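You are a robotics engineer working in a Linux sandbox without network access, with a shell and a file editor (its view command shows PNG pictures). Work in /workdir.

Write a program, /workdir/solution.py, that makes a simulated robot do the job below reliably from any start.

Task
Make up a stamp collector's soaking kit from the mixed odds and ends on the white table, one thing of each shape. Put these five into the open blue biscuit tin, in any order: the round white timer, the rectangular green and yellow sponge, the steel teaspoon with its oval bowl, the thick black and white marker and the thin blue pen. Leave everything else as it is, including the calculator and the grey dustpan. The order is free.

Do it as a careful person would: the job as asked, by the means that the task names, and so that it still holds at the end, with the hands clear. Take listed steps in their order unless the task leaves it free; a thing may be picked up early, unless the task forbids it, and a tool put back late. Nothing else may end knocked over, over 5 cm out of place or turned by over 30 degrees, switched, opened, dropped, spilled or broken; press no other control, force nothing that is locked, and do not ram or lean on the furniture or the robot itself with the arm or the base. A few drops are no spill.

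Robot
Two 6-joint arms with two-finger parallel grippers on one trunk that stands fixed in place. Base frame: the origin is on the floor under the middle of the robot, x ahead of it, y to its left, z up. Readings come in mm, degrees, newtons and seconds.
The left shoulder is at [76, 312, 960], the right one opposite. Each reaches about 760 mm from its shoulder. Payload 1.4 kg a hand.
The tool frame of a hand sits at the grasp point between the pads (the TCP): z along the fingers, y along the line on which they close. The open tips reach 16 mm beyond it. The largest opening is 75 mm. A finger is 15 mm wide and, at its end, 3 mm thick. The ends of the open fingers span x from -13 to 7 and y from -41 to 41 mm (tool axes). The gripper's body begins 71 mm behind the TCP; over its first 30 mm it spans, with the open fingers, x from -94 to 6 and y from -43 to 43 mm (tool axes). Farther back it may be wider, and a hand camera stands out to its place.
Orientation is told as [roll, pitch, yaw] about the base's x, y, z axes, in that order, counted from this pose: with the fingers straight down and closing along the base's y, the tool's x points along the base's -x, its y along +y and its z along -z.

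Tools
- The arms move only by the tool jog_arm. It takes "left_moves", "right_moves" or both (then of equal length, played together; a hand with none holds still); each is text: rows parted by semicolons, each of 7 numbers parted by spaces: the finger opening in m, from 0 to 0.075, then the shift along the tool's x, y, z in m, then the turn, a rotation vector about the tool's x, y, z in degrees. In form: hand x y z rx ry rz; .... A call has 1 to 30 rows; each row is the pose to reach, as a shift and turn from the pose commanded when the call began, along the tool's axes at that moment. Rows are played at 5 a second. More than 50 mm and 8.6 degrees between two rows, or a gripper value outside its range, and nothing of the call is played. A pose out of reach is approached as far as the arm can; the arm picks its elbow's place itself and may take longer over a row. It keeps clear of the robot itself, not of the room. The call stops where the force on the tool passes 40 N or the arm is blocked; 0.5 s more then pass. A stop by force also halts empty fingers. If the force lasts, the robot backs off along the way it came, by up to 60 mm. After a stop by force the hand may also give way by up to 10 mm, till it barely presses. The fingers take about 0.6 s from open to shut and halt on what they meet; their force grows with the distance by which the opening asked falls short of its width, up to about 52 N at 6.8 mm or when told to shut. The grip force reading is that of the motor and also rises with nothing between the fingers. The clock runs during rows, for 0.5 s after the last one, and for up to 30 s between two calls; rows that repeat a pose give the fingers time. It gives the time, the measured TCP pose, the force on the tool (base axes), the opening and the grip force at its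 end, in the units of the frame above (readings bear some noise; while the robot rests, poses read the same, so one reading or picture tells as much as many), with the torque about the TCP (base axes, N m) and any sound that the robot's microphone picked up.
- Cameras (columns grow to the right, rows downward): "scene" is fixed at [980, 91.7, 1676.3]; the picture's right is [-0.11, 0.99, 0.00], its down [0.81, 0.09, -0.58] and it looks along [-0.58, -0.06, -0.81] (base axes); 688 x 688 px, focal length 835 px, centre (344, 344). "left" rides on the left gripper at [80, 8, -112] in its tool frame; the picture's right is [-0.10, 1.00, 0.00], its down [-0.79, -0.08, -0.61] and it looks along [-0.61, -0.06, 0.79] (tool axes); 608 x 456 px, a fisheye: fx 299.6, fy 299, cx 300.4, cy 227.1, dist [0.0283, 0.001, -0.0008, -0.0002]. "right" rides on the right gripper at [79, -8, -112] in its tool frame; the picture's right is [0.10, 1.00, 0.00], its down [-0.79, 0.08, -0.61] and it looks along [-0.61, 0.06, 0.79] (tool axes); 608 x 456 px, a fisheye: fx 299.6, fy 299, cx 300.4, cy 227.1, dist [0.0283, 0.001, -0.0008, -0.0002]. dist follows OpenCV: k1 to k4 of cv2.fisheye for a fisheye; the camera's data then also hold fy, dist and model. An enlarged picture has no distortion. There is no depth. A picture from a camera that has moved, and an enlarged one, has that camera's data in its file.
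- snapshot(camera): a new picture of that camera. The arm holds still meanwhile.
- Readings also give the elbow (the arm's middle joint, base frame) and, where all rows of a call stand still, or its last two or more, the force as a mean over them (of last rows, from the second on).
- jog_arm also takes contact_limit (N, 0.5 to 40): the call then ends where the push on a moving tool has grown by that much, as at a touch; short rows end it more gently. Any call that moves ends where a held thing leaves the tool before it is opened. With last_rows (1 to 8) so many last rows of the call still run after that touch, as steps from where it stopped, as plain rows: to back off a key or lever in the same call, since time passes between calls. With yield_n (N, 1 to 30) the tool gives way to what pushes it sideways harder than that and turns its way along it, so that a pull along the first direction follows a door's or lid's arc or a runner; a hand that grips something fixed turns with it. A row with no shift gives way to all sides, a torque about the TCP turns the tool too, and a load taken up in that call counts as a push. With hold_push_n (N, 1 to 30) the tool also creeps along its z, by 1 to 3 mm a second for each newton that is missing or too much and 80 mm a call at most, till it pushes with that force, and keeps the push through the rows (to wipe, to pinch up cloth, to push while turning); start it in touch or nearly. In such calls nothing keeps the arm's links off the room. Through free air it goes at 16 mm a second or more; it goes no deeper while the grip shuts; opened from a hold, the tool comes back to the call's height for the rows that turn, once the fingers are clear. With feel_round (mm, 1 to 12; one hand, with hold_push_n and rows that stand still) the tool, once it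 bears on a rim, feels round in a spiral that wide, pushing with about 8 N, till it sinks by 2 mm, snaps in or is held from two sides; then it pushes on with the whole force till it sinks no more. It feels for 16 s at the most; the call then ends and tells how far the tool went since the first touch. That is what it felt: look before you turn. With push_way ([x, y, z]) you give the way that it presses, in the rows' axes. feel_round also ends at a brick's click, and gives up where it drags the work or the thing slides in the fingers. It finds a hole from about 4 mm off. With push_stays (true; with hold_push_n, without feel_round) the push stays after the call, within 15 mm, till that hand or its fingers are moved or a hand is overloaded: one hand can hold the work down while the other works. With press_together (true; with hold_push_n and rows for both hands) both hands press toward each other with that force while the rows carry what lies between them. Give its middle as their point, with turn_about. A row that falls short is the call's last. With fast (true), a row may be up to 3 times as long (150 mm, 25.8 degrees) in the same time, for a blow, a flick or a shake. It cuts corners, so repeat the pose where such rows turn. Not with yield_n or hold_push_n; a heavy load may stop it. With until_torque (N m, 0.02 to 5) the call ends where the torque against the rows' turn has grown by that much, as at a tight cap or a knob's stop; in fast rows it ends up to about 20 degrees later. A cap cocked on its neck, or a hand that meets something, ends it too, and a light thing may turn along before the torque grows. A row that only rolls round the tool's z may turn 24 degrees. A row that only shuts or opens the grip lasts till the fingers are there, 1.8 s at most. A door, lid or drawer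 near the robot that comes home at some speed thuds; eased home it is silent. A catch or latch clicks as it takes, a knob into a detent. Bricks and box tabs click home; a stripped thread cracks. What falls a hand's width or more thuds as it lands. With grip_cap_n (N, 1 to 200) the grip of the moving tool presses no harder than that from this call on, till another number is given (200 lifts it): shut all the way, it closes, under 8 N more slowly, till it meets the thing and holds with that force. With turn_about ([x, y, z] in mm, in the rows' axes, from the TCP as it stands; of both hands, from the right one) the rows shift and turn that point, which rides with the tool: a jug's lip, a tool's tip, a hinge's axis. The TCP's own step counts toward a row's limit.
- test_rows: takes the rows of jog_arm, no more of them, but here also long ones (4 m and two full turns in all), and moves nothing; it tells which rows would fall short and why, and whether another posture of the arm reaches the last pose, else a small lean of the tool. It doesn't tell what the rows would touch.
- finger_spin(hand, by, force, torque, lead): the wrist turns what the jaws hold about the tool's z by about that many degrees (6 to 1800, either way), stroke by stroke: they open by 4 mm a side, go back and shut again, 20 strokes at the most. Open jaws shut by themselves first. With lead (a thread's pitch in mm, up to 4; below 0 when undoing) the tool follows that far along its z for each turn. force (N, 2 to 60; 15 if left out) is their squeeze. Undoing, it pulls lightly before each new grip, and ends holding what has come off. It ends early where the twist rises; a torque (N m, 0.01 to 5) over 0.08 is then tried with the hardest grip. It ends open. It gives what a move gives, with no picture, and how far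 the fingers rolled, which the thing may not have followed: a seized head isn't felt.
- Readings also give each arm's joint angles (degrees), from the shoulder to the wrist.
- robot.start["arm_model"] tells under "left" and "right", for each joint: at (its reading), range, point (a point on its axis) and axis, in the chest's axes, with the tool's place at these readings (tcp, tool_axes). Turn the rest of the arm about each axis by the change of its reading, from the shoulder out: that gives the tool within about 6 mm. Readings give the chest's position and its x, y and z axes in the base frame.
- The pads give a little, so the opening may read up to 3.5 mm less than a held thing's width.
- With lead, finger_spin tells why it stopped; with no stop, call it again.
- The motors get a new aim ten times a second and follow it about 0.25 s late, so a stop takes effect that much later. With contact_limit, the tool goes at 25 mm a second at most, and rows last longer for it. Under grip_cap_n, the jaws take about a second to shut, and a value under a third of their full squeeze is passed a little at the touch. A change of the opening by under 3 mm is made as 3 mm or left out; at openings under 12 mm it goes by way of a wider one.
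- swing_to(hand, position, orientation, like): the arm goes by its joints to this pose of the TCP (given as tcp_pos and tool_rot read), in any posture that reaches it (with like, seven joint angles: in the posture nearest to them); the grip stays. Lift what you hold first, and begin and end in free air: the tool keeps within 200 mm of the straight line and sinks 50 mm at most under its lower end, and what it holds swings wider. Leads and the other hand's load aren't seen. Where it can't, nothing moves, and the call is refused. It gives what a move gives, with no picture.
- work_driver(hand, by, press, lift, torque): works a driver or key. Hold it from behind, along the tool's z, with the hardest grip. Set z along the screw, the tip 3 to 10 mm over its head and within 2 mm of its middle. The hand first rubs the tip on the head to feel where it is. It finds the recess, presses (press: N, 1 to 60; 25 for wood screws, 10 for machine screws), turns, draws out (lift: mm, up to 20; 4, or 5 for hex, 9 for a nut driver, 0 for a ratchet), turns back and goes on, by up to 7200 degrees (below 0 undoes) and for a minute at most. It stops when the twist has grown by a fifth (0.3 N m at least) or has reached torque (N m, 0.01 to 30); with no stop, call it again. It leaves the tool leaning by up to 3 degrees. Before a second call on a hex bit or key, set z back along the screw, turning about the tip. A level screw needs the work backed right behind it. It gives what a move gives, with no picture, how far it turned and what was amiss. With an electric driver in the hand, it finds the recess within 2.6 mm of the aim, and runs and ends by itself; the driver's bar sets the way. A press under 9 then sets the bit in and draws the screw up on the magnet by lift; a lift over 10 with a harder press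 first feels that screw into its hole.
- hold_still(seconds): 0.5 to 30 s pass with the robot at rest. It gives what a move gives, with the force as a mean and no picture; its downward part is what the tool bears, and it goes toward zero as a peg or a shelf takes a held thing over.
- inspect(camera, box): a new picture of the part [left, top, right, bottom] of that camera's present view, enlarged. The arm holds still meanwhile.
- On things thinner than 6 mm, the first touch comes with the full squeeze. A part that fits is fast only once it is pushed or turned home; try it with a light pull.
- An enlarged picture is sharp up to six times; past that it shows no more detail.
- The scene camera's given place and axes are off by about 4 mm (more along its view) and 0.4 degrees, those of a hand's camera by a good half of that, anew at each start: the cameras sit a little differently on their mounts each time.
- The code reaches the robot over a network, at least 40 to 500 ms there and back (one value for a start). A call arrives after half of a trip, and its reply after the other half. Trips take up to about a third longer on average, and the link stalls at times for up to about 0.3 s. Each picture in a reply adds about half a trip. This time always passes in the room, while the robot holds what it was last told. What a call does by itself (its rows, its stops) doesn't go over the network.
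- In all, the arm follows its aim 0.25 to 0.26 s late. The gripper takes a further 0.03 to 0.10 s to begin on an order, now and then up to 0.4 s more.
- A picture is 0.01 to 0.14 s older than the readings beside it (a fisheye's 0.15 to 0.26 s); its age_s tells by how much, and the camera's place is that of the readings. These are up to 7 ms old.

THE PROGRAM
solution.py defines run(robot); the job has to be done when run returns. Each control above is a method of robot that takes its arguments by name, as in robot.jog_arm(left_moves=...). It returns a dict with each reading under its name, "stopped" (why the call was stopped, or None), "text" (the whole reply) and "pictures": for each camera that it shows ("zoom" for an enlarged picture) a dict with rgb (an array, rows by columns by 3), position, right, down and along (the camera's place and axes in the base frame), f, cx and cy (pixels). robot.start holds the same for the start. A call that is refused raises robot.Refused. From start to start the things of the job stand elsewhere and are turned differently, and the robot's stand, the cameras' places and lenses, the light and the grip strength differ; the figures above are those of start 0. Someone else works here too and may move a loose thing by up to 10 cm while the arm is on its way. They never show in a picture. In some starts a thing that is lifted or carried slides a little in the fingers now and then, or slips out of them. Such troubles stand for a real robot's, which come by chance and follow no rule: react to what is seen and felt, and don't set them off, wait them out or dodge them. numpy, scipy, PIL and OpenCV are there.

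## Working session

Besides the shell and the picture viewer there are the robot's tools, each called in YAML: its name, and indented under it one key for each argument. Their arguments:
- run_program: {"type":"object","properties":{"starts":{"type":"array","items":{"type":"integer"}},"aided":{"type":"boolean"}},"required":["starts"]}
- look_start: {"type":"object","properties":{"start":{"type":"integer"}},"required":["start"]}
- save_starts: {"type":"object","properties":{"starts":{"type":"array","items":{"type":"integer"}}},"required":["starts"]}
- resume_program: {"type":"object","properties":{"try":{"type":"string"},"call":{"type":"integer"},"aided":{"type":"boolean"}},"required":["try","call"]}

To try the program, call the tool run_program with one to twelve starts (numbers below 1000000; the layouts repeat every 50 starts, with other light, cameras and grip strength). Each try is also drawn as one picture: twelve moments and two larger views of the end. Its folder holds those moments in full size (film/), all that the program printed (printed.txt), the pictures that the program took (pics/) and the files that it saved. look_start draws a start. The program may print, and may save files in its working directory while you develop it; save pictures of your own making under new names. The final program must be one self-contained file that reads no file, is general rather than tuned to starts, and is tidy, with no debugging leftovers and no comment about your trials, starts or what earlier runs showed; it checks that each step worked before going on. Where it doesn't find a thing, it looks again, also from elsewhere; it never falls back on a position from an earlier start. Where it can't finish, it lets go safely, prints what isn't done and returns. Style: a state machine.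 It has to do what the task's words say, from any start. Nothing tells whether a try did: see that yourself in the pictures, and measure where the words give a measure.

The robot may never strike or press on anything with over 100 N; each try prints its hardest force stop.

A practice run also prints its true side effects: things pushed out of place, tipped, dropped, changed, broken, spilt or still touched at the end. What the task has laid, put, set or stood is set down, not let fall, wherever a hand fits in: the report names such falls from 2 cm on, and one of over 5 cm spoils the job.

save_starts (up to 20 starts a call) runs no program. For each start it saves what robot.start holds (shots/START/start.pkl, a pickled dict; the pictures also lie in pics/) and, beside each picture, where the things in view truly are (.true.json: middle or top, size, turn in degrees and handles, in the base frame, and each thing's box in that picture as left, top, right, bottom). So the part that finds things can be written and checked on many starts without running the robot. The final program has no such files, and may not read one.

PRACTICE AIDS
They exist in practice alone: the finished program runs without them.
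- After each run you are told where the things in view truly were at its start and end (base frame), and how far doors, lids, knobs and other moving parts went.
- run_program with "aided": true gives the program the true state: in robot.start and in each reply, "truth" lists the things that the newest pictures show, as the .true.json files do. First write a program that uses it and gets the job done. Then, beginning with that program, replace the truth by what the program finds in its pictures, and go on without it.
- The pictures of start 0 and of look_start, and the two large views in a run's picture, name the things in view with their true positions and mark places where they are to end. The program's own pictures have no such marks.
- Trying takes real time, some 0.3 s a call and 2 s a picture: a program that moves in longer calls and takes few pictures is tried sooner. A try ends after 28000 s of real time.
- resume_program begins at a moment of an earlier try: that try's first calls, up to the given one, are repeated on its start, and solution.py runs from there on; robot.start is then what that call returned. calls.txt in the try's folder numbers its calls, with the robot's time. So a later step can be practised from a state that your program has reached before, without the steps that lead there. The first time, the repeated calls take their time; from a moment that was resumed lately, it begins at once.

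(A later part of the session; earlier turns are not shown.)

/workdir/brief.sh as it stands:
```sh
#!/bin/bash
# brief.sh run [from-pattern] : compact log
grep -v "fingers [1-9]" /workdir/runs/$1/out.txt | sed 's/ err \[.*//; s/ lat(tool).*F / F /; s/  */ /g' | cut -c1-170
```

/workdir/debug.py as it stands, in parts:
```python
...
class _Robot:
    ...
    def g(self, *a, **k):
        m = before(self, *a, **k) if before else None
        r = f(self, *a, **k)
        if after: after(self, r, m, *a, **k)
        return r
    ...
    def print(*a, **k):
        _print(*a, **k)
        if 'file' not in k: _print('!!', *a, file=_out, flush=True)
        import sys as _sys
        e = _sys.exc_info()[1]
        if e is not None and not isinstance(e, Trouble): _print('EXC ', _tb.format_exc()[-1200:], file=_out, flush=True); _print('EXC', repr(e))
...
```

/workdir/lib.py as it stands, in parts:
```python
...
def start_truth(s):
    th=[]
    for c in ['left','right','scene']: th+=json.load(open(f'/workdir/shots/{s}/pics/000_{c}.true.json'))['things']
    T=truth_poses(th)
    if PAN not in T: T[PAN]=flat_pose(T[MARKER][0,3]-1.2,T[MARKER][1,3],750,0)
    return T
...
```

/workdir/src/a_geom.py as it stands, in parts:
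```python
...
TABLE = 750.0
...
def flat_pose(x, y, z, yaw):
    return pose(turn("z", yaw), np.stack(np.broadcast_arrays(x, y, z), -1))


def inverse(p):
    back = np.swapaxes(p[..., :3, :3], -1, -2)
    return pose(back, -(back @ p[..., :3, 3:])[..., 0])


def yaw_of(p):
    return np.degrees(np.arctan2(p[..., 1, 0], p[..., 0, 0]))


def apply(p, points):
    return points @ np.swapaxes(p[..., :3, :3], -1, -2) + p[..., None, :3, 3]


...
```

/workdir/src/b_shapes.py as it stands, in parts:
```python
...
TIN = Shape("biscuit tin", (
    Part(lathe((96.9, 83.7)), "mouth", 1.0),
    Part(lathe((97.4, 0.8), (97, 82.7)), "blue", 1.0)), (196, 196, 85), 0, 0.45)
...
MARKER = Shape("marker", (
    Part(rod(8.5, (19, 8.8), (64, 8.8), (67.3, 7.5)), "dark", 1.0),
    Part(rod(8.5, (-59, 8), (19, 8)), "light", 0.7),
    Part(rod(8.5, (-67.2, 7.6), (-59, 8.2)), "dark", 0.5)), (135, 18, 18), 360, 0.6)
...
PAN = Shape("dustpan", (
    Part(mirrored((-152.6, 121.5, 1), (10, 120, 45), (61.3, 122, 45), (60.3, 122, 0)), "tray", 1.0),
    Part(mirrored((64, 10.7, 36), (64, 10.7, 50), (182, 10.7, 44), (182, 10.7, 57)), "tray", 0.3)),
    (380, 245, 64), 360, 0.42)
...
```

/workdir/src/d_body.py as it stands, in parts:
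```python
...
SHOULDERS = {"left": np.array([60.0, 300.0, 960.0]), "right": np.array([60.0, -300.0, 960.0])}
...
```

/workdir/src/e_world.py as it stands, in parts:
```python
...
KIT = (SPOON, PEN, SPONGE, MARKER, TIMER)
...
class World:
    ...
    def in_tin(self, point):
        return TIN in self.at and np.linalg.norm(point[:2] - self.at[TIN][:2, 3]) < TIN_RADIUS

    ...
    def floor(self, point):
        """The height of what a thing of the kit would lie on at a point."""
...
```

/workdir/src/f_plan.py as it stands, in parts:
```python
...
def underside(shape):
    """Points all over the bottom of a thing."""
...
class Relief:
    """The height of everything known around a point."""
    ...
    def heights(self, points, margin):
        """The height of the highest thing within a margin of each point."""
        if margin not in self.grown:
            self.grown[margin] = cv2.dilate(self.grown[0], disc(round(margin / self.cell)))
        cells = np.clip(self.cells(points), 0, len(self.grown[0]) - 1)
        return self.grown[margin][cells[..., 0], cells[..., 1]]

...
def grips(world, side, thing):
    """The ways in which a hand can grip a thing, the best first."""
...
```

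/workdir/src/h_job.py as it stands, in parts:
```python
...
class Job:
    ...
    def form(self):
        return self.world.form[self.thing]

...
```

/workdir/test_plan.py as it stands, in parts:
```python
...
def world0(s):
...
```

View /workdir/runs/033_start128/film.png

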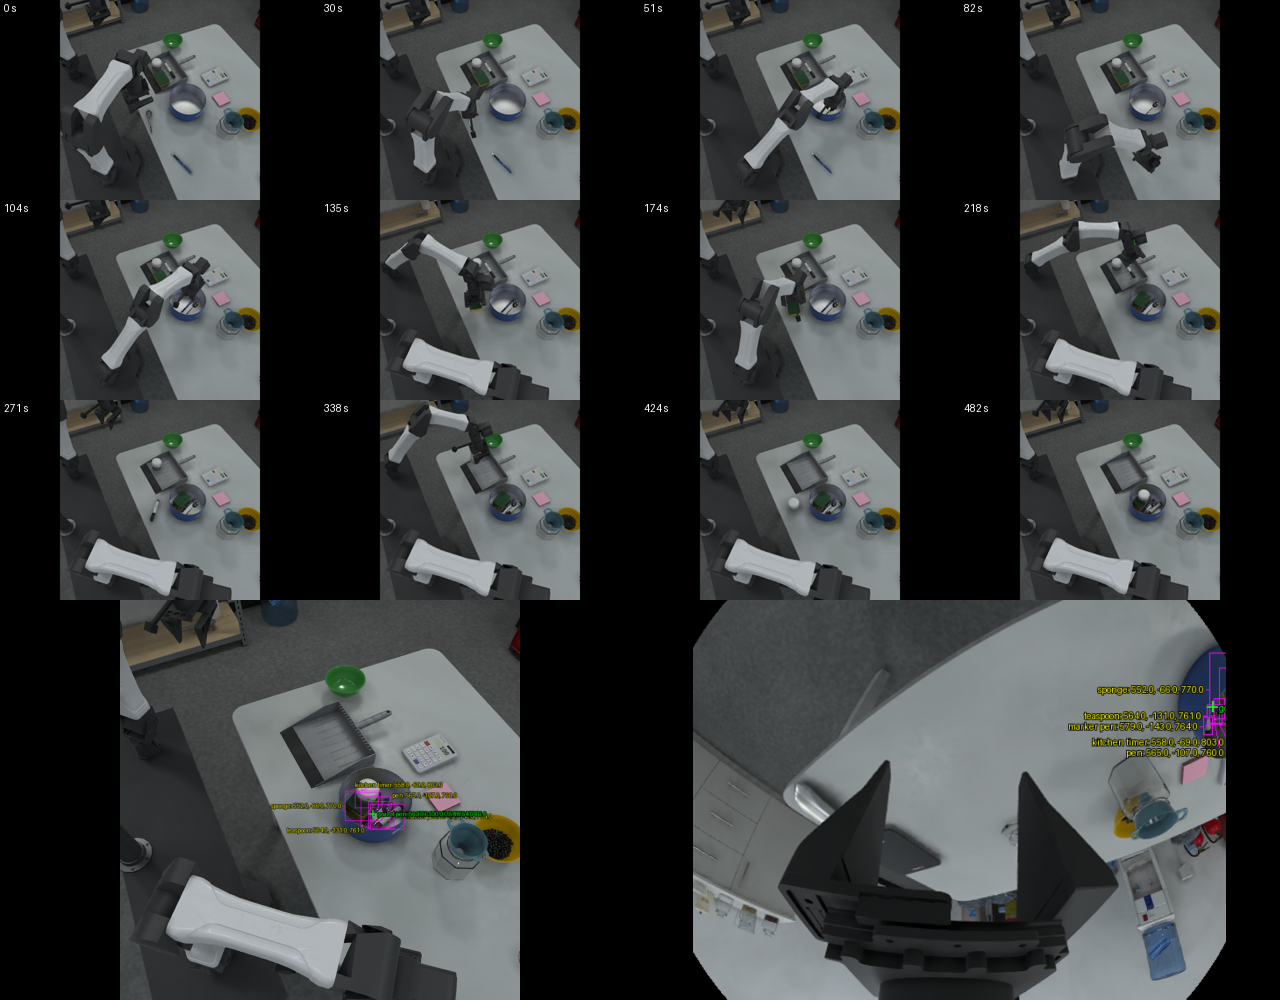

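```bash
cd /workdir && cat t_corner.py; cat lib.py; cat test_plan.py; cat replay.py
```

```text
from replay import *
S=pickle.load(open('runs/029_start117/shots.pkl','rb'))
w,shot,s=restore(S,34); at0=w.at[MARKER].copy()
print(apply(inverse(w.at[PAN]),at0[None,:3,3]), yaw_of(w.at[PAN]), yaw_of(at0))
for dx in (3,0,-3,-6,-10,-14,-18,-24,-30):
    w.at[MARKER]=shifted(at0,[dx,0,0]); t0=time.time(); o='%3d'%dx
    for side in ('left','right'):
        G=grips(w,side,MARKER)
        for so in (0,1):
            g=[x for x in G if bool(x.standoff)==so][:1]
            o+=' | %s %s'%(side[0],'c%.1f b%.0f p%.0f o%d y%.0f s%d'%(g[0].cost,np.degrees(np.arcsin(g[0].tool[2,1])),np.degrees(np.arcsin(abs(g[0].held[0,2]))),g[0].opening,g[0].tool[1,3],g[0].standoff) if g else '-')
    print(o,'%.1fs'%(time.time()-t0))
import glob,pickle,json,time,sys
for f in sorted(glob.glob('/workdir/src/[a-z]_*.py')): exec(compile(open(f).read(),f,'exec'))
np.set_printoptions(suppress=True,linewidth=200,precision=1)
NAMES={'biscuit tin':TIN,'kitchen timer':TIMER,'sponge':SPONGE,'marker pen':MARKER,'pen':PEN,'teaspoon':SPOON,'dustpan':PAN,'funnel':FUNNEL}
def truth_poses(things):
    T={}
    for t in things:
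        s=NAMES.get(t['name'])
        if s is None: continue
        c=t.get('centre',t.get('top'))
        if s is SPONGE:
            k=np.array(t['corners']); e=k[1]-k[0]
            if np.linalg.norm(e)<75: e=k[2]-k[1]
            T[s]=flat_pose(c[0],c[1],t['top_z']-32,np.degrees(np.arctan2(e[1],e[0])))
        elif s is PAN:
            y=t['yaw']+180; T[s]=flat_pose(c[0]-18*np.cos(np.radians(y)),c[1]-18*np.sin(np.radians(y)),750,y)
        elif s in (TIN,FUNNEL): T[s]=flat_pose(c[0],c[1],750,0)
        else: T[s]=flat_pose(c[0],c[1],{MARKER:c[2]-10,TIMER:c[2]-17}.get(s,t['foot_top_z'][0]),t['yaw'])@pose(np.eye(3),[0,1.2 if s in(MARKER,PEN) else 0,0])
    return T
def start_truth(s):
    th=[]
    for c in ['left','right','scene']: th+=json.load(open(f'/workdir/shots/{s}/pics/000_{c}.true.json'))['things']
    T=truth_poses(th)
    if PAN not in T: T[PAN]=flat_pose(T[MARKER][0,3]-1.2,T[MARKER][1,3],750,0)
    return T
def draw(im,view,shape,at,col=(255,0,0),k=1):
    for part,p,n in outlines(shape,at,view.eye,3.0):
        for u,v in view.project(p): cv2.circle(im,(int(round((u+.5)*k-.5)),int(round((v+.5)*k-.5))),0,col,-1)

def read_pose(reply, side):
    return pose(turn("xyz", reply[f"{side}_tool_rot"]) @ FINGERS_DOWN, reply[f"{side}_tcp_pos"])
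def hand_shot0(st,h,pic=None,off=None):
    v=View(pic or st['pictures'][h]);rd=read_pose(st,h);m=inverse(rd)@v.camera;g=st[h+'_finger_gap']
    if off is None: off=finger_offset(v.seen_from(m),g)
    m=shifted(m,-off);v=v.seen_from(m)
    for b in hand_bodies(g): v.block(b)
    return Shot(h,v,rd,m,None)
def scene_shot(p):
    v=View(p);return Shot('scene',v,v.camera,np.eye(4),None)
def body(s,at): return s.points(at)
from lib import *
import os
def world0(s):
    f=f'/tmp/w{s}.pkl'
    if not os.path.exists(f):
        st=pickle.load(open(f'shots/{s}/start.pkl','rb'));w=World()
        for sh in (scene_shot(st['pictures']['scene']),hand_shot0(st,'right'),hand_shot0(st,'left')): w.observe(sh,[x for x in SHAPES[:-1] if x not in w.at])
        pickle.dump(({k.name:v for k,v in w.at.items()},w.error,w.bare),open(f,'wb'))
    at,err,bare=pickle.load(open(f,'rb'));w=World();w.at={x:at[x.name] for x in SHAPES if x.name in at};w.error=err;w.bare=bare
    T=start_truth(s);w.at[SPOON]=T[SPOON]
    for x in (PEN,SPOON):
        m=np.zeros(bare.shape,'u1');cv2.fillConvexPoly(m,cv2.convexHull(((body(x,w.at[x])[:,1::-1]-WORK_AREA[0][::-1])/4).astype('i')),1)
        w.bare|=(cv2.dilate(m,np.ones((9,9)))>0)&(cv2.morphologyEx(bare.astype('u1'),cv2.MORPH_CLOSE,np.ones((15,15)))>0)
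    return w
if __name__=='__main__':
  exec(os.environ.get('X',''))
  for s in map(int,sys.argv[1:]):
    w=world0(s);exec(os.environ.get('W',''));t0=time.time();c=w.at[TIN][:3,3];tin=flat_pose(*c[:2],754,bearing('right',c))
    o=f'{s:2d} r{np.hypot(c[0]-60,c[1]+300):.0f}'
    im=np.dstack([cv2.resize(w.bare.astype('u1')*90,None,fx=2,fy=2)]*3)
    def dr(x,col):
        for part in w.form[x].parts: cv2.polylines(im,[cv2.convexHull(((apply(w.at[x],part.points)[:,1::-1]-WORK_AREA[0][::-1])/2).astype('i'))],True,col)
    for x in w.at: dr(x,(160,160,160))
    for x,col in zip(KIT,[(255,80,0),(255,255,255),(0,255,0),(0,0,255),(0,255,255)]):
        o+=' | '+x.name[:3]
        for k in range(2):
            m=plan_move(w,x,True,k==0)
            if m is None: o+=' FAIL';break
            g,tt=m;p=plan_place(w,g.side,x,g.held,tt);ps=posture(g.side,g.tool)
            pitch=np.degrees(np.arcsin(abs(g.held[0,2])));bank=np.degrees(np.arcsin(g.tool[2,1]))
            o+=f' {g.side[0].upper()}{g.cost:.0f}'+f'>{p.cost:.0f}'*tt
            w.at[x]=p.at;dr(x,col)
            if tt: q=apply(inverse(tin),w.at[x][None,:3,3])[0];o+=' f%.0f(%.0f,%.0f,%.0f)b%.0f'%(p.fall,*q,np.degrees(np.arcsin(p.tool[2,1])));break
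    print(o,'%.0fs'%(time.time()-t0),flush=True);cv2.putText(im,str(s),(2,12),0,.4,(0,255,0));cv2.imwrite(f'/tmp/plan{s:02d}.png',im[:,40:-40])
from lib import *
BY={s.name:s for s in SHAPES}
def restore(run,i):
    s=pickle.load(open(f'runs/{run}/shots.pkl','rb'))[i] if isinstance(run,str) else run[i]
    w=World();w.at={BY[k]:v.copy() for k,v in s['at'].items()};w.error={k:v.copy() for k,v in s['error'].items()};w.covariance=s['cov'].copy();w.bare=s['bare'].copy()
    for k,i in s.get('form',{}).items(): w.form[BY[k]]=((BY[k],)+OTHER_FORMS.get(BY[k],()))[i]
    w.touched={BY[k] for k in s.get('touched',())}
    v=View(s['picture'])
    if s['camera']!='scene': v=v.seen_from(s['mount']);v.open=s['open'].astype('f4')
    return w,Shot(s['camera'],v,s['told'],s['mount'],None),s
```

```bash
cd /workdir && grep -h -B1 -A0 "reloc" runs/0{2[5-9],33}_*/out.txt | grep reloc | grep -v "was None" | cut -c1-120 | head -60
```

```text
   reloc pen [ 625. -124.  753.] was [ 627. -136.  753.] 0.95/0.5 
   reloc marker [372. -52. 752.] was [412.  30. 752.] 0.86/0.9 
   reloc pen [ 583. -119.  748.] was [ 586. -134.  753.] 0.98/0.6 
   reloc pen [ 594. -153.  753.] was [ 595. -157.  753.] 0.80/0.9 
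   reloc pen [ 569. -167.  758.] was [ 575. -174.  754.] 0.82/0.7 
   reloc teaspoon [615. 327. 750.] was [462. -67. 749.] 0.62/0.6 zoom
   reloc teaspoon [462. -67. 749.] was [620. 326. 750.] 0.69/0.7 zoom
   reloc pen [ 528. -271.  756.] was [ 529. -272.  754.] 0.88/0.8 
   reloc teaspoon [ 478. -107.  747.] was [ 475. -105.  749.] 0.64/1.0 zoom
   reloc pen [ 638. -139.  757.] was [ 643. -140.  753.] 0.96/0.8 zoom
   reloc pen [ 581. -199.  761.] was [ 586. -207.  754.] 0.89/0.9 
   reloc biscuit tin [ 577. -194.  753.] was [ 587. -191.  749.] 0.87/1.0 
   reloc pen [ 479. -310.  749.] was [ 538. -354.  750.] 0.95/1.0 
   reloc teaspoon [ 565. -185.  759.] was [ 565. -183.  753.] 0.81/0.7 
   reloc biscuit tin [ 535. -151.  748.] was [ 534. -149.  749.] 0.83/0.4 
   reloc pen [ 535. -165.  753.] was [ 540. -171.  752.] 0.88/0.7 
   reloc pen [ 634. -142.  756.] was [ 636. -146.  757.] 0.88/0.6 
   reloc pen [ 526. -377.  749.] was [ 477. -392.  750.] 0.99/0.8 
   reloc pen [ 541. -167.  753.] was [ 543. -173.  754.] 0.92/0.5 
   reloc sponge [ 544. -120.  752.] was [ 530. -126.  755.] 0.92/0.4 
   reloc pen [ 585. -149.  758.] was [ 590. -156.  753.] 0.72/0.9 
   reloc pen [ 593. -152.  756.] was [ 596. -158.  757.] 0.91/0.6 
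   reloc pen [ 595. -151.  753.] was [ 595. -155.  754.] 0.84/0.9 
   reloc sponge [518. -88. 734.] was [500. -85. 749.] 0.86/1.0 
   reloc sponge [532. -26. 733.] was [514. -27. 751.] 0.88/1.0 
   reloc teaspoon [ 573. -208.  756.] was [ 573. -206.  754.] 0.64/1.0 zoom
   reloc biscuit tin [ 560. -169.  750.] was [ 559. -167.  750.] 0.85/0.6 
   reloc pen [614. -99. 755.] was [ 616. -102.  754.] 0.68/1.0 
   reloc pen [599. -85. 759.] was [605. -92. 756.] 0.90/0.9 
   reloc biscuit tin [606. -83. 751.] was [601. -80. 749.] 0.89/1.0 
   reloc pen [ 624. -116.  749.] was [ 624. -129.  753.] 0.94/0.5 
   reloc teaspoon [ 370. -193.  749.] was [ 351. -141.  750.] 0.68/0.8 zoom
   reloc marker [ 597. -159.  747.] was [ 595. -151.  754.] 0.81/0.6 
   reloc pen [ 594. -152.  752.] was [ 597. -159.  752.] 0.82/1.0 
   reloc pen [ 572. -176.  754.] was [ 575. -181.  754.] 0.68/0.5 zoom
   reloc pen [ 599. -138.  755.] was [ 602. -140.  753.] 0.85/0.4 zoom
   reloc pen [ 651. -168.  756.] was [ 654. -173.  753.] 0.83/0.9 
   reloc teaspoon [ 660. -195.  756.] was [ 664. -198.  754.] 0.64/0.6 zoom
   reloc pen [ 613. -117.  754.] was [ 612. -118.  753.] 0.72/1.0 
   reloc teaspoon [ 615. -154.  758.] was [ 616. -144.  753.] 0.68/0.7 zoom
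```

```bash
cd /workdir && cat > t_sweep.py <<'EOF'
from test_plan import *
import itertools
rng=np.random.default_rng(int(sys.argv[1]))
def overlap(w,x):
    r=Relief(w,w.at[x][:3,3],200.,1.,without=x)
    p=apply(w.at[x],underside(w.form[x]))
    if x is MARKER:
        q=apply(inverse(w.at[PAN]),p)
        if (abs(q[:,1])<119).all() and (q[:,0]<59).all() and (q[:,0]>-150).all():
            del_pan=dict(w.at); w.at={k:v for k,v in w.at.items() if k is not PAN}
            r=Relief(w,w.at[x][:3,3],200.,1.,without=x); w.at=del_pan
    return (r.heights(p,1)>TABLE+4).any()
stat=Counter()
for s in range(int(sys.argv[1]),30,2):
    for k,x in enumerate(KIT):
        for rep in range(5):
            w=world0(s)
            for y in KIT[:k]: w.at.pop(y,None)
            if x not in w.at: continue
            at0=w.at[x]
            for _ in range(50):
                d=rng.uniform(20,100);a=rng.uniform(0,6.28)
                p=at0[:3,3]+[d*np.cos(a),d*np.sin(a),0]
                w.at[x]=flat_pose(p[0],p[1],w.floor(p),yaw_of(at0)+rng.normal()*25)
                if not overlap(w,x) and not w.in_tin(p) and p[0]>300: break
            else: continue
            G={sd:grips(w,sd,x) for sd in SHOULDERS}
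            c=min([g[0].cost for g in G.values() if g],default=np.inf)
            stat[x.name,'n']+=1; stat[x.name,'none']+=not np.isfinite(c); stat[x.name,'dear']+=np.isfinite(c) and c>12
            if not np.isfinite(c): print(s,x.name,p.round(),'yaw %.0f'%yaw_of(w.at[x]),'in pan',apply(inverse(w.at[PAN]),p[None])[0,:2].round(),'tin d %.0f'%np.linalg.norm(p[:2]-w.at[TIN][:2,3]),flush=True)
print(sorted(stat.items()))
EOF
(timeout 560 python3 t_sweep.py 0 > /tmp/sw0.txt 2>&1 &  timeout 560 python3 t_sweep.py 1 > /tmp/sw1.txt 2>&1; wait); cat /tmp/sw0.txt /tmp/sw1.txt
```

```text
[(('marker', 'dear'), np.int64(3)), (('marker', 'n'), 75), (('marker', 'none'), 0), (('pen', 'dear'), np.int64(0)), (('pen', 'n'), 75), (('pen', 'none'), 0), (('sponge', 'dear'), np.int64(0)), (('sponge', 'n'), 75), (('sponge', 'none'), 0), (('teaspoon', 'dear'), np.int64(0)), (('teaspoon', 'n'), 75), (('teaspoon', 'none'), 0), (('timer', 'dear'), np.int64(0)), (('timer', 'n'), 75), (('timer', 'none'), 0)]
[(('marker', 'dear'), np.int64(3)), (('marker', 'n'), 75), (('marker', 'none'), 0), (('pen', 'dear'), np.int64(0)), (('pen', 'n'), 75), (('pen', 'none'), 0), (('sponge', 'dear'), np.int64(0)), (('sponge', 'n'), 75), (('sponge', 'none'), 0), (('teaspoon', 'dear'), np.int64(0)), (('teaspoon', 'n'), 75), (('teaspoon', 'none'), 0), (('timer', 'dear'), np.int64(0)), (('timer', 'n'), 75), (('timer', 'none'), 0)]
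```

```bash
cd /workdir && python3 - <<'EOF'
from lib import *
o=[]
for s in range(30):
    T=start_truth(s);c=T[TIN][:3,3];m=T[MARKER][:3,3]
    o.append((round(np.hypot(c[0]-60,c[1]+300)),s,c[:2],round(np.hypot(m[0]-60,m[1]-300))))
for x in sorted(o,key=lambda x:-x[0]): print(x)
EOF
ls runs | sed 's/.*start//' | sort -n | uniq | tr '\n' ' '
```

```text
(678, 20, array([705., -91.]), 633)
(646, 5, array([ 683., -128.]), 616)
(640, 9, array([ 668., -100.]), 623)
(630, 13, array([ 667., -131.]), 606)
(611, 14, array([ 645., -122.]), 616)
(609, 7, array([ 650., -148.]), 617)
(604, 19, array([ 638., -125.]), 637)
(600, 23, array([ 644., -164.]), 626)
(594, 1, array([ 622., -109.]), 613)
(589, 0, array([603., -73.]), 517)
(586, 27, array([603., -79.]), 537)
(581, 17, array([ 606., -100.]), 562)
(577, 10, array([ 617., -150.]), 587)
(570, 6, array([ 600., -119.]), 568)
(570, 8, array([ 612., -158.]), 635)
(561, 24, array([ 600., -148.]), 570)
(558, 3, array([ 594., -137.]), 551)
(557, 2, array([ 585., -114.]), 567)
(555, 25, array([ 581., -108.]), 575)
(549, 22, array([ 582., -130.]), 567)
(544, 29, array([ 586., -160.]), 587)
(543, 15, array([ 591., -186.]), 544)
(543, 28, array([564., -99.]), 553)
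(541, 16, array([ 577., -142.]), 554)
(531, 4, array([ 571., -156.]), 555)
(522, 26, array([ 564., -164.]), 566)
(513, 21, array([ 550., -147.]), 522)
(507, 18, array([ 543., -147.]), 489)
(500, 12, array([ 528., -123.]), 569)
(472, 11, array([ 529., -249.]), 533)
0 1 2 3 4 5 6 7 9 10 11 18 20 29 50 51 52 53 54 55 56 57 58 59 60 61 62 63 64 65 66 67 68 69 70 71 72 73 74 75 76 77 78 79 101 102 103 104 105 106 107 108 109 110 111 112 113 114 115 116 117 118 119 120 121 122 123 124 125 126 127 128 129 150 151 152 153 154 155 156 157 167 170 
```

run_program:
  starts: [220,270,320,205,255,159,209,163,213,164,169,161]
  aided: true

```text
start 220: the program ran to its end; ended at 447 s after 321 calls; force stops 0; side effects: none; picture: runs/034_start220/film.png
truly, at the start (base frame, mm): kitchen timer middle [618.0, 230.0, 771.0], turned -90.0 degrees; biscuit tin top [705.0, -91.0, 754.0], turned -96.0 degrees; sponge middle [601.0, 125.0, 770.0]; marker pen middle [678.0, 170.0, 763.0], turned -90.0 degrees; teaspoon middle [469.0, -99.0, 757.0], turned -59.0 degrees; pen middle [520.0, -268.0, 755.0], turned 13.0 degrees
truly, at the end (base frame, mm): kitchen timer middle [691.0, -74.0, 808.0], turned -96.0 degrees; biscuit tin top [705.0, -92.0, 754.0], turned -96.0 degrees; sponge middle [709.0, -75.0, 776.0]; marker pen middle [730.0, -143.0, 764.0], turned -156.0 degrees; teaspoon middle [706.0, -123.0, 761.0], turned 17.0 degrees
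truly, parts that move: dial turns from 0 (shut) to 355 (open) degrees: 0 at the start, 0 to 0.1 on the way, 0.1 at the end
All five things are in the tin.

start 270: the program ran to its end; ended at 525 s after 376 calls; force stops 0; side effects: sponge was let fall 2 cm into its place; picture: runs/034_start270/film.png
truly, at the start (base frame, mm): kitchen timer middle [618.0, 230.0, 771.0], turned -90.0 degrees; biscuit tin top [705.0, -91.0, 754.0], turned -96.0 degrees; sponge middle [601.0, 125.0, 770.0]; marker pen middle [678.0, 170.0, 763.0], turned -90.0 degrees; teaspoon middle [469.0, -99.0, 757.0], turned -59.0 degrees; pen middle [520.0, -268.0, 755.0], turned 13.0 degrees
truly, at the end (base frame, mm): kitchen timer middle [674.0, -65.0, 803.0], turned -84.0 degrees; biscuit tin top [703.0, -92.0, 754.0], turned -96.0 degrees; sponge middle [689.0, -59.0, 770.0]; marker pen middle [705.0, -139.0, 764.0], turned -172.0 degrees; teaspoon middle [698.0, -122.0, 761.0], turned 16.0 degrees; pen middle [709.0, -102.0, 758.0], turned 17.0 degrees
truly, parts that move: dial turns from 0 (shut) to 355 (open) degrees: 0 at the start, 0 to 0 on the way, 0 at the end
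aim, teaspoon: lost sight of it
aim, marker: it has moved
All five things are in the tin.

start 320: the program ran to its end; ended at 550 s after 371 calls; force stops 0; side effects: none; picture: runs/034_start320/film.png
truly, at the start (base frame, mm): kitchen timer middle [618.0, 230.0, 771.0], turned -90.0 degrees; sponge middle [601.0, 125.0, 770.0]; marker pen middle [678.0, 170.0, 763.0], turned -90.0 degrees; teaspoon middle [469.0, -99.0, 757.0], turned -59.0 degrees; pen middle [520.0, -268.0, 755.0], turned 13.0 degrees
truly, at the end (base frame, mm): kitchen timer middle [685.0, -45.0, 785.0], turned 35.0 degrees; sponge middle [680.0, -119.0, 778.0]; marker pen middle [734.0, -128.0, 762.0], turned -139.0 degrees; teaspoon middle [687.0, -102.0, 761.0], turned 8.0 degrees
truly, parts that move: dial turns from 0 (shut) to 355 (open) degrees: 0 at the start, 0 to 0.5 on the way, 0.5 at the end
lift, marker: the left arm was stopped: stopped in row 3 (left hand): the held thing left the tool; the commanded pose is now the measured one
All five things are in the tin.

start 205: the program ran to its end; ended at 564 s after 422 calls; force stops 0; side effects: kitchen timer was let fall 5 cm into its place; picture: runs/034_start205/film.png
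truly, at the start (base frame, mm): kitchen timer middle [590.0, 186.0, 771.0], turned -90.0 degrees; sponge middle [573.0, 81.0, 770.0]; marker pen middle [650.0, 126.0, 763.0], turned -90.0 degrees; teaspoon middle [463.0, -66.0, 757.0], turned 7.0 degrees; pen middle [528.0, -442.0, 755.0], turned 101.0 degrees
truly, at the end (base frame, mm): kitchen timer middle [691.0, -180.0, 785.0], turned 179.0 degrees; sponge middle [671.0, -107.0, 779.0]; marker pen middle [685.0, -132.0, 763.0], turned 6.0 degrees; teaspoon middle [703.0, -152.0, 761.0], turned 2.0 degrees
truly, parts that move: dial turns from 0 (shut) to 355 (open) degrees: 0 at the start, 0 to 0 on the way, 0 at the end
aim, teaspoon: lost sight of it
aim, marker: it has moved
lift, marker: not held: the fingers stand at 0 mm
All five things are in the tin.

start 255: the program ran to its end; ended at 432 s after 331 calls; force stops 0; side effects: none; picture: runs/034_start255/film.png
truly, at the start (base frame, mm): kitchen timer middle [590.0, 186.0, 771.0], turned -90.0 degrees; biscuit tin top [683.0, -128.0, 754.0], turned 94.0 degrees; sponge middle [573.0, 81.0, 770.0]; marker pen middle [650.0, 126.0, 763.0], turned -90.0 degrees; teaspoon middle [463.0, -66.0, 757.0], turned 7.0 degrees; pen middle [528.0, -442.0, 755.0], turned 101.0 degrees
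truly, at the end (base frame, mm): kitchen timer middle [685.0, -94.0, 816.0], turned -75.0 degrees; biscuit tin top [682.0, -127.0, 754.0], turned 94.0 degrees; sponge middle [677.0, -104.0, 770.0]; marker pen middle [695.0, -182.0, 764.0], turned -168.0 degrees; teaspoon middle [686.0, -160.0, 761.0], turned 16.0 degrees; pen middle [684.0, -145.0, 758.0], turned -161.0 degrees
truly, parts that move: dial turns from 0 (shut) to 355 (open) degrees: 0 at the start, 0 to 0.2 on the way, 0 at the end
carry, timer: the left arm was stopped: stopped in row 11 (left hand): the held thing left the tool; the commanded pose is now the measured one
All five things are in the tin.

start 159: the program ran to its end; ended at 537 s after 356 calls; force stops 0; side effects: none; picture: runs/034_start159/film.png
truly, at the start (base frame, mm): kitchen timer middle [608.0, 230.0, 771.0], turned -90.0 degrees; biscuit tin top [668.0, -100.0, 754.0], turned -90.0 degrees; sponge middle [591.0, 125.0, 770.0]; marker pen middle [668.0, 170.0, 763.0], turned -90.0 degrees; teaspoon middle [519.0, -69.0, 757.0], turned 99.0 degrees; pen middle [526.0, -354.0, 755.0], turned 115.0 degrees
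truly, at the end (base frame, mm): kitchen timer middle [666.0, -71.0, 803.0], turned -86.0 degrees; biscuit tin top [667.0, -100.0, 754.0], turned -90.0 degrees; sponge middle [653.0, -71.0, 770.0]; marker pen middle [681.0, -129.0, 764.0], turned 34.0 degrees; teaspoon middle [683.0, -149.0, 761.0], turned 27.0 degrees; pen middle [665.0, -113.0, 759.0], turned -153.0 degrees
truly, parts that move: dial turns from 0 (shut) to 355 (open) degrees: 0 at the start, 0 to 0 on the way, 0 at the end
All five things are in the tin.

start 209: the program ran to its end; ended at 524 s after 345 calls; force stops 0; side effects: none; picture: runs/034_start209/film.png
truly, at the start (base frame, mm): kitchen timer middle [608.0, 230.0, 771.0], turned -90.0 degrees; biscuit tin top [668.0, -100.0, 754.0], turned -90.0 degrees; sponge middle [591.0, 125.0, 770.0]; marker pen middle [668.0, 170.0, 763.0], turned -90.0 degrees; teaspoon middle [519.0, -69.0, 757.0], turned 99.0 degrees; pen middle [526.0, -354.0, 755.0], turned 115.0 degrees
truly, at the end (base frame, mm): kitchen timer middle [656.0, -63.0, 803.0], turned -85.0 degrees; biscuit tin top [667.0, -94.0, 754.0], turned -90.0 degrees; sponge middle [641.0, -68.0, 770.0]; marker pen middle [681.0, -115.0, 764.0], turned 30.0 degrees; teaspoon middle [681.0, -137.0, 761.0], turned 22.0 degrees; pen middle [665.0, -106.0, 759.0], turned -152.0 degrees
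truly, parts that move: dial turns from 0 (shut) to 355 (open) degrees: 0 at the start, 0 to 0 on the way, 0 at the end
All five things are in the tin.

start 163: the program ran to its end; ended at 448 s after 325 calls; force stops 0; side effects: none; picture: runs/034_start163/film.png
truly, at the start (base frame, mm): kitchen timer middle [577.0, 180.0, 771.0], turned -90.0 degrees; biscuit tin top [667.0, -131.0, 754.0], turned -2.0 degrees; sponge middle [560.0, 75.0, 770.0]; marker pen middle [637.0, 120.0, 763.0], turned -90.0 degrees; teaspoon middle [417.0, -210.0, 757.0], turned -151.0 degrees; pen middle [539.0, -447.0, 755.0], turned 118.0 degrees; dial middle [577.0, 180.0, 802.0], turned to 0.0 degrees (shut 0.0, open 355.0)
truly, at the end (base frame, mm): kitchen timer middle [655.0, -102.0, 806.0], turned -106.0 degrees; biscuit tin top [666.0, -131.0, 754.0], turned -2.0 degrees; sponge middle [661.0, -107.0, 774.0]; marker pen middle [682.0, -182.0, 764.0], turned -160.0 degrees; teaspoon middle [675.0, -164.0, 761.0], turned -165.0 degrees; pen middle [663.0, -139.0, 758.0], turned -163.0 degrees
truly, parts that move: dial turns from 0 (shut) to 355 (open) degrees: 0 at the start, 0 to 0 on the way, 0 at the end
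All five things are in the tin.

start 213: the program ran to its end; ended at 467 s after 346 calls; force stops 0; side effects: none; picture: runs/034_start213/film.png
truly, at the start (base frame, mm): kitchen timer middle [577.0, 180.0, 771.0], turned -90.0 degrees; biscuit tin top [667.0, -131.0, 754.0], turned -2.0 degrees; sponge middle [560.0, 75.0, 770.0]; marker pen middle [637.0, 120.0, 763.0], turned -90.0 degrees; teaspoon middle [417.0, -210.0, 757.0], turned -151.0 degrees; pen middle [539.0, -447.0, 755.0], turned 118.0 degrees; dial middle [577.0, 180.0, 802.0], turned to 0.0 degrees (shut 0.0, open 355.0)
truly, at the end (base frame, mm): kitchen timer middle [658.0, -101.0, 803.0], turned -81.0 degrees; biscuit tin top [666.0, -124.0, 754.0], turned -2.0 degrees; sponge middle [657.0, -98.0, 770.0]; marker pen middle [669.0, -149.0, 763.0], turned -173.0 degrees; teaspoon middle [678.0, -168.0, 761.0], turned -163.0 degrees; pen middle [664.0, -135.0, 760.0], turned -175.0 degrees
truly, parts that move: dial turns from 0 (shut) to 355 (open) degrees: 0 at the start, 0 to 0 on the way, 0 at the end
aim, teaspoon: lost sight of it
All five things are in the tin.

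start 164: the program ran to its end; ended at 485 s after 364 calls; force stops 0; side effects: none; picture: runs/034_start164/film.png
truly, at the start (base frame, mm): kitchen timer middle [590.0, 187.0, 771.0], turned -90.0 degrees; biscuit tin top [645.0, -122.0, 754.0], turned -172.0 degrees; sponge middle [573.0, 82.0, 770.0]; marker pen middle [650.0, 127.0, 763.0], turned -90.0 degrees; teaspoon middle [466.0, -265.0, 757.0], turned -87.0 degrees; pen middle [601.0, -404.0, 755.0], turned -29.0 degrees; biscuit tin middle [645.0, -122.0, 792.0], turned -172.0 degrees
truly, at the end (base frame, mm): kitchen timer middle [637.0, -98.0, 803.0], turned -101.0 degrees; biscuit tin top [645.0, -119.0, 754.0], turned -171.0 degrees; sponge middle [636.0, -95.0, 770.0]; marker pen middle [656.0, -152.0, 763.0], turned -158.0 degrees; teaspoon middle [662.0, -169.0, 761.0], turned 14.0 degrees; pen middle [644.0, -141.0, 759.0], turned 16.0 degrees
truly, parts that move: dial turns from 0 (shut) to 355 (open) degrees: 0 at the start, 0 to 0 on the way, 0 at the end
approach, teaspoon: not where it was
All five things are in the tin.

start 169: the program ran to its end; ended at 482 s after 352 calls; force stops 0; side effects: none; picture: runs/034_start169/film.png
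truly, at the start (base frame, mm): kitchen timer middle [610.0, 180.0, 771.0], turned -90.0 degrees; biscuit tin top [638.0, -125.0, 754.0], turned 1.0 degrees; sponge middle [593.0, 75.0, 770.0]; marker pen middle [670.0, 120.0, 763.0], turned -90.0 degrees; teaspoon middle [419.0, -231.0, 757.0], turned -163.0 degrees; pen middle [543.0, -390.0, 755.0], turned 78.0 degrees; biscuit tin middle [638.0, -125.0, 792.0], turned 1.0 degrees
truly, at the end (base frame, mm): kitchen timer middle [633.0, -102.0, 803.0], turned -83.0 degrees; biscuit tin top [638.0, -124.0, 754.0], turned 1.0 degrees; sponge middle [630.0, -96.0, 770.0]; marker pen middle [649.0, -143.0, 764.0], turned 10.0 degrees; teaspoon middle [653.0, -163.0, 761.0], turned -165.0 degrees; pen middle [636.0, -134.0, 758.0], turned 10.0 degrees
truly, parts that move: dial turns from 0 (shut) to 355 (open) degrees: 0 at the start, 0 to 0 on the way, 0 at the end
aim, timer: it has moved
All five things are in the tin.

start 161: the program ran to its end; ended at 251 s after 205 calls; force stops 0; side effects: none; picture: runs/034_start161/film.png
truly, at the start (base frame, mm): kitchen timer middle [500.0, 180.0, 771.0], turned -90.0 degrees; biscuit tin top [529.0, -249.0, 754.0], turned 110.0 degrees; sponge middle [483.0, 75.0, 770.0]; marker pen middle [560.0, 120.0, 763.0], turned -90.0 degrees; teaspoon middle [449.0, -42.0, 757.0], turned 178.0 degrees; pen middle [460.0, -451.0, 755.0], turned -176.0 degrees; dial middle [500.0, 180.0, 802.0], turned to 0.0 degrees (shut 0.0, open 355.0); biscuit tin middle [529.0, -249.0, 792.0], turned 110.0 degrees; dustpan middle [578.0, 120.0, 782.0], turned 180.0 degrees
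truly, at the end (base frame, mm): kitchen timer middle [540.0, -226.0, 803.0], turned -132.0 degrees; biscuit tin top [530.0, -251.0, 754.0], turned 108.0 degrees; sponge middle [529.0, -223.0, 770.0]; marker pen middle [526.0, -287.0, 763.0], turned 177.0 degrees; teaspoon middle [533.0, -306.0, 761.0], turned -175.0 degrees; pen middle [534.0, -270.0, 759.0], turned -177.0 degrees; dustpan middle [578.0, 120.0, 782.0], turned 180.0 degrees; dial middle [540.0, -226.0, 833.0], turned to 0.0 degrees (shut 0.0, open 355.0); biscuit tin middle [530.0, -251.0, 792.0], turned 108.0 degrees
truly, parts that move: dial turns from 0 (shut) to 355 (open) degrees: 0 at the start, 0 to 0 on the way, 0 at the end
All five things are in the tin.
```

```bash
cd /workdir && ./brief.sh 034_start205 | sed -n '/sponge/,$p' | grep -v "^ held\|fingers" | tail -130
```

```text
 lower 10/9 6/5 0/4 5/4 4/2 -> left -2.0 F [-0.9, 0.3, 0.2] at [481. -79. 804.]
 look#25 right +bisc0.84/0.6 +spon0.78/1.0 +mark0.58/0.7 +dust0.49/0.6
[162] GRIP sponge
 lower 11/12 7/8 6/5 5/4 6/2 -> left -3.9 F [-2.5, -1.6, 1.8] at [480. -78. 769.]
[168] LIFT sponge
 look#26 right +bisc0.90/0.4 +mark0.56/0.7 +dust0.56/0.6
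[171] CARRY sponge
 look#27 right +bisc0.71/0.7 +time0.95/0.4 +mark0.74/1.0 +dust0.50/0.5 -teas0.00/0.4
 place cost 8.2 fall 13 [-6. 18. 0.] xyz [ 661. -113. 790.] post [39. 5. -3.] slack 10
[174] SET_DOWN sponge
 lower 20/16 8/10 5/7 7/4 4/4 -> left 0.6 F [2.4, 0.6, -0.5] at [ 660. -113. 790.]
[180] SHED sponge
 hangs True lift 33 at z 754 0.65/0.4 0.38/0.5 0.66/0.4 0.44/0.5 0.65/0.4 0.42/0.5 0.66/0.4 0.41/0.6 TRUE [670.0, -110.0, 775.0]
 lower 12/16 5/11 0/9 10/9 6/5 4/4 4/3 -> left -0.8 F [-17.2, -4.6, 1.6] at [ 659. -114. 789.]
 hangs False lift 27 at z 754 0.27/0.3 0.01/0.3 0.04/0.3 0.06/0.3 0.24/0.3 0.35/0.5 0.26/0.3 0.11/0.6 TRUE [668.0, -104.0, 787.0]
[193] VERIFY sponge
 reloc sponge FORM(np.int64(94), np.int64(30), np.int64(64)) [ 669. -104. 753.] was [ 667. -109. 754.] 0.79/0.6 zoom
 reloc pen [ 675. -129. 753.] was [ 678. -131. 753.] 0.95/0.2 
 look#28 right +bisc0.70/0.8 -spon0.38/0.4 +time0.98/0.6 +mark0.74/1.0 +dust0.54/0.6 -teas0.12/0.5 +spon*0.79/0.6 -spon*0.40/0.6 +pen0.96/0.2
[197] CHOOSE sponge
 grip marker left cost 3.5 RELAY xyz [642. 131. 773.] post [ 26. -2. -72.] slack 21 bank 24 open 38 standoff 0
[199] APPROACH marker
 look#29 left +bisc0.57/0.4 +spon*0.89/0.2 +time0.97/1.0 +mark0.95/1.0 +dust0.85/0.7
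[202] AIM marker
 lower 0/0 17/16 19/16 7/11 13/8 7/4 -> left 0.8 F [3.9, -1.7, -0.5] at [640. 132. 801.]
 reloc marker [684. 89. 754.] was [647. 128. 751.] 0.83/0.7 zoom
 look#30 left +time0.92/1.0 +mark0.83/0.7 +dust0.89/0.6
!! aim, marker: it has moved
[210] RECOVER marker
 look#31 left +bisc0.66/0.6 +spon*0.89/0.5 +time0.94/1.0 +mark0.88/1.0 +dust0.87/0.8
[217] CHOOSE marker
 grip timer left cost 0.0 RELAY xyz [582. 188. 776.] post [22. 0. -0.] slack 38 bank 0 open 75 standoff 0
[217] APPROACH timer
 look#32 left +bisc0.76/0.8 +spon*0.68/0.4 +time0.94/1.0 +mark0.70/0.6 +dust0.76/0.8
[219] AIM timer
 lower 5/6 4/4 1/4 7/3 -> left -4.0 F [9.3, -1.3, 0.6] at [581. 189. 836.]
 look#33 left +bisc0.75/0.8 -spon*0.44/0.3 +time0.93/1.0 +mark0.68/0.4 +dust0.74/0.8
[224] GRIP timer
 lower 10/16 9/16 12/16 14/11 9/6 2/4 10/4 -> left -5.9 F [2.5, -0.6, 0.4] at [578. 189. 770.]
[232] LIFT timer
 look#34 left +bisc0.78/0.9 +spon*0.64/0.4 -mark0.42/0.3 +dust0.99/0.5
[235] CARRY timer
 look#35 left +mark0.52/0.7 +dust0.66/0.5
 place cost 0.9 fall 0 RELAY xyz [471. -54. 770.] post [21. 11. 28.] slack 30
[238] SET_DOWN timer
 lower 17/16 10/11 10/7 5/4 3/4 0/4 0/4 -> left 0.0 F [5.7, -5.7, 2.8] at [473. -56. 770.]
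[247] VERIFY timer
 look#36 left +bisc0.99/0.2 +time0.76/1.0 +mark0.62/0.5 +dust0.70/0.4
[251] CHOOSE timer
 grip marker left cost 11.3 RELAY xyz [672. 92. 773.] post [ 46. 1. -73.] slack 45 bank 44 open 29 standoff 32
[251] APPROACH marker
 reloc marker [683. 108. 759.] was [684. 88. 752.] 0.83/0.9 
 look#37 left +bisc0.59/0.6 +spon*0.75/0.3 +mark0.83/0.9 +dust0.85/0.5
[254] AIM marker
 lower -2/0 -3/10 9/11 5/7 6/6 5/4 4/3 -> left -1.8 F [-7.8, 2.5, 2.1] at [647. 99. 821.]
 look#38 left +time0.92/0.7 +mark0.76/0.9 +dust0.87/0.4
[262] REACH_IN marker
 lower 10/8 4/4 -1/4 1/4 6/4 -> left -1.1 F [-0.7, 0.4, 1.5] at [649. 99. 800.]
 lower 14/8 -1/-0 2/3 4/4 2/2 -> left -0.7 F [-7.5, 3.2, 2.1] at [671. 90. 780.]
 lower 4/3 2/3 -> left -9.3 F [-8.7, 3.7, 1.2] at [677. 88. 774.]
[278] LIFT marker
[278] RECOVER marker
 reloc marker [701. 89. 753.] was None 0.83/0.8 
 look#39 left +bisc0.79/0.5 +spon*0.94/0.5 +time0.69/0.5 +dust0.87/0.6 +mark0.83/0.8
[284] CHOOSE marker
 grip marker left cost 12.5 RELAY xyz [689. 109. 773.] post [ 44. 7. -73.] slack 25 bank 44 open 29 standoff 32
[284] APPROACH marker
 look#40 left +bisc0.65/0.4 +time0.85/0.6 +mark0.84/1.0 +dust0.87/0.6
[287] AIM marker
 lower 12/16 16/15 8/8 7/5 2/4 6/3 -> left -2.4 F [-9.1, 3.8, 1.4] at [665. 114. 820.]
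 look#41 left +time0.89/0.7 +mark0.79/0.8 +dust0.87/0.5
[294] REACH_IN marker
 lower 14/7 0/4 -1/4 4/4 -> left 0.6 F [5.2, -3.0, 0.7] at [668. 113. 803.]
 lower 15/10 -2/1 4/5 4/3 1/2 -> left 0.9 F [-9.3, 3.1, 2.2] at [689. 109. 780.]
 lower 3/3 2/2 1/2 -> left -10.1 F [-9.4, 2.7, 1.6] at [697. 107. 774.]
[310] LIFT marker
 look#42 left +time0.74/1.0 +dust0.92/0.5
[312] CARRY marker
 look#43 left +bisc0.99/0.4 +time0.86/0.7 +dust0.55/0.7
 look#44 left +dust0.60/0.6
 place cost 6.1 fall 0 RELAY xyz [436. 101. 772.] post [-2. 11. 98.] slack 53
[319] SET_DOWN marker
 lower 12/11 8/6 4/4 2/4 1/4 -> left 1.5 F [-4.0, 1.2, 3.3] at [437. 102. 774.]
[326] VERIFY marker
 look#45 left +mark0.98/1.0 +dust0.66/0.7
[330] CHOOSE marker
 grip marker right cost 1.0 TIN xyz [437. 110. 765.] post [42. 20. 21.] slack 99 bank 0 open 38 standoff 0
[332] APPROACH marker
 look#46 right +mark0.80/0.8 +dust0.75/0.7
[334] AIM marker
 lower 10/16 16/16 11/10 4/6 4/4 7/4 -> left -1.1 F [-3.3, -2.7, 1.7] at [436. 107. 791.]
 look#47 right +mark0.48/1.0 +dust0.62/0.7
[341] GRIP marker
 lower 13/11 3/6 3/4 5/4 4/4 -0/3 0/4 -> left -0.5 F [0.3, -0.2, 2.9] at [440. 111. 765.]
[349] LIFT marker
 look#48 right +dust0.73/0.7
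[352] CARRY marker
 look#49 right +bisc0.70/0.6 +spon*0.94/0.9 +pen0.84/0.7 +dust0.62/0.6 -teas0.39/0.6
 place cost 5.3 fall 12 [ 6. -34. 0.] xyz [ 686. -159. 782.] post [47. 3. 18.] slack 33
[355] SET_DOWN marker
 lower 5/0 13/16 14/16 14/16 17/16 17/16 14/11 4/6 3/4 2/4 3/4 -0/2 0/3 0/2 -> left 1.7 F [-12.5, -2.5, 3.5] at [ 688. -159. 783.]
[370] VERIFY marker
 look#50 right +bisc0.70/0.7 +spon*0.95/0.9 +mark0.79/0.7 +pen0.83/0.7 +dust0.67/0.6 -teas0.31/0.6
[374] CHOOSE marker
 grip timer right cost 1.0 TIN xyz [478. -65. 771.] post [46. 0. -0.] slack 172 bank 0 open 75 standoff 0
[374] APPROACH timer
 look#51 right +bisc0.93/0.9 +time0.89/0.9 +dust0.74/0.9
[376] AIM timer
 lower 4/10 6/8 6/6 4/4 4/4 -> left 0.5 F [0.6, 0.3, 1.9] at [477. -64. 836.]
 look#52 right +bisc0.89/0.8 +time0.91/1.0 +dust0.80/0.8
[382] GRIP timer
 lower 16/16 15/16 14/13 9/8 5/4 3/4 3/3 -> left 0.2 F [2.2, 0.7, 0.8] at [478. -64. 771.]
[390] LIFT timer
 look#53 right +bisc0.92/0.8 +dust0.75/0.5
[393] CARRY timer
 look#54 right +bisc0.81/0.6 +spon*0.81/0.7 +mark0.64/0.6 +pen0.87/0.4 +dust0.56/0.7 -teas0.27/0.6
 look#55 right +bisc0.87/0.7 +spon*0.89/0.6 +mark0.66/0.6 +pen0.86/0.3 +dust0.50/0.6 -teas0.21/0.7
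 look#56 right +bisc0.81/0.6 +spon*0.79/0.7 +mark0.69/0.6 +pen0.90/0.4 +dust0.56/0.6 -teas0.26/0.6
 place cost 9.1 fall 1 [-18. 30. 65.] xyz [ 648. -106. 841.] post [45. 8. 8.] slack 42
[401] SET_DOWN timer
 lower -7/0 4/16 19/16 7/9 6/6 4/4 4/4 2/4 1/4 2/4 -> left -2.9 F [2.1, 1.7, 0.3] at [ 650. -106. 838.]
[412] VERIFY timer
 look#57 right +bisc0.73/0.6 -spon*0.78/0.3 +time0.82/0.7 -mark0.67/0.3 +pen0.88/0.3 +dust0.55/0.6 -teas0.32/0.5 -spon0.09/0.4 -spon*0.85/0.2
[416] CHOOSE timer
[416] INSPECT timer
 look#58 right +bisc0.96/0.8 +dust0.74/0.9 -spon0.29/0.7 -spon*0.16/1.0 -time0.47/1.0 -time*0.57/1.0 -mark0.41/1.0 -pen0.19/0.8 -teas0.40/1.0
 look#59 scene -bisc0.56/1.0 -spon*0.13/0.9 -time0.40/1.0 -mark0.42/1.0 -pen0.42/0.6 -dust0.06/0.9 -spon0.28/1.0 -time*0.46/1.0 -teas0.51/1.0
[422] REPORT timer
!! All five things are in the tin.
cpu 107 s, calls 422
```

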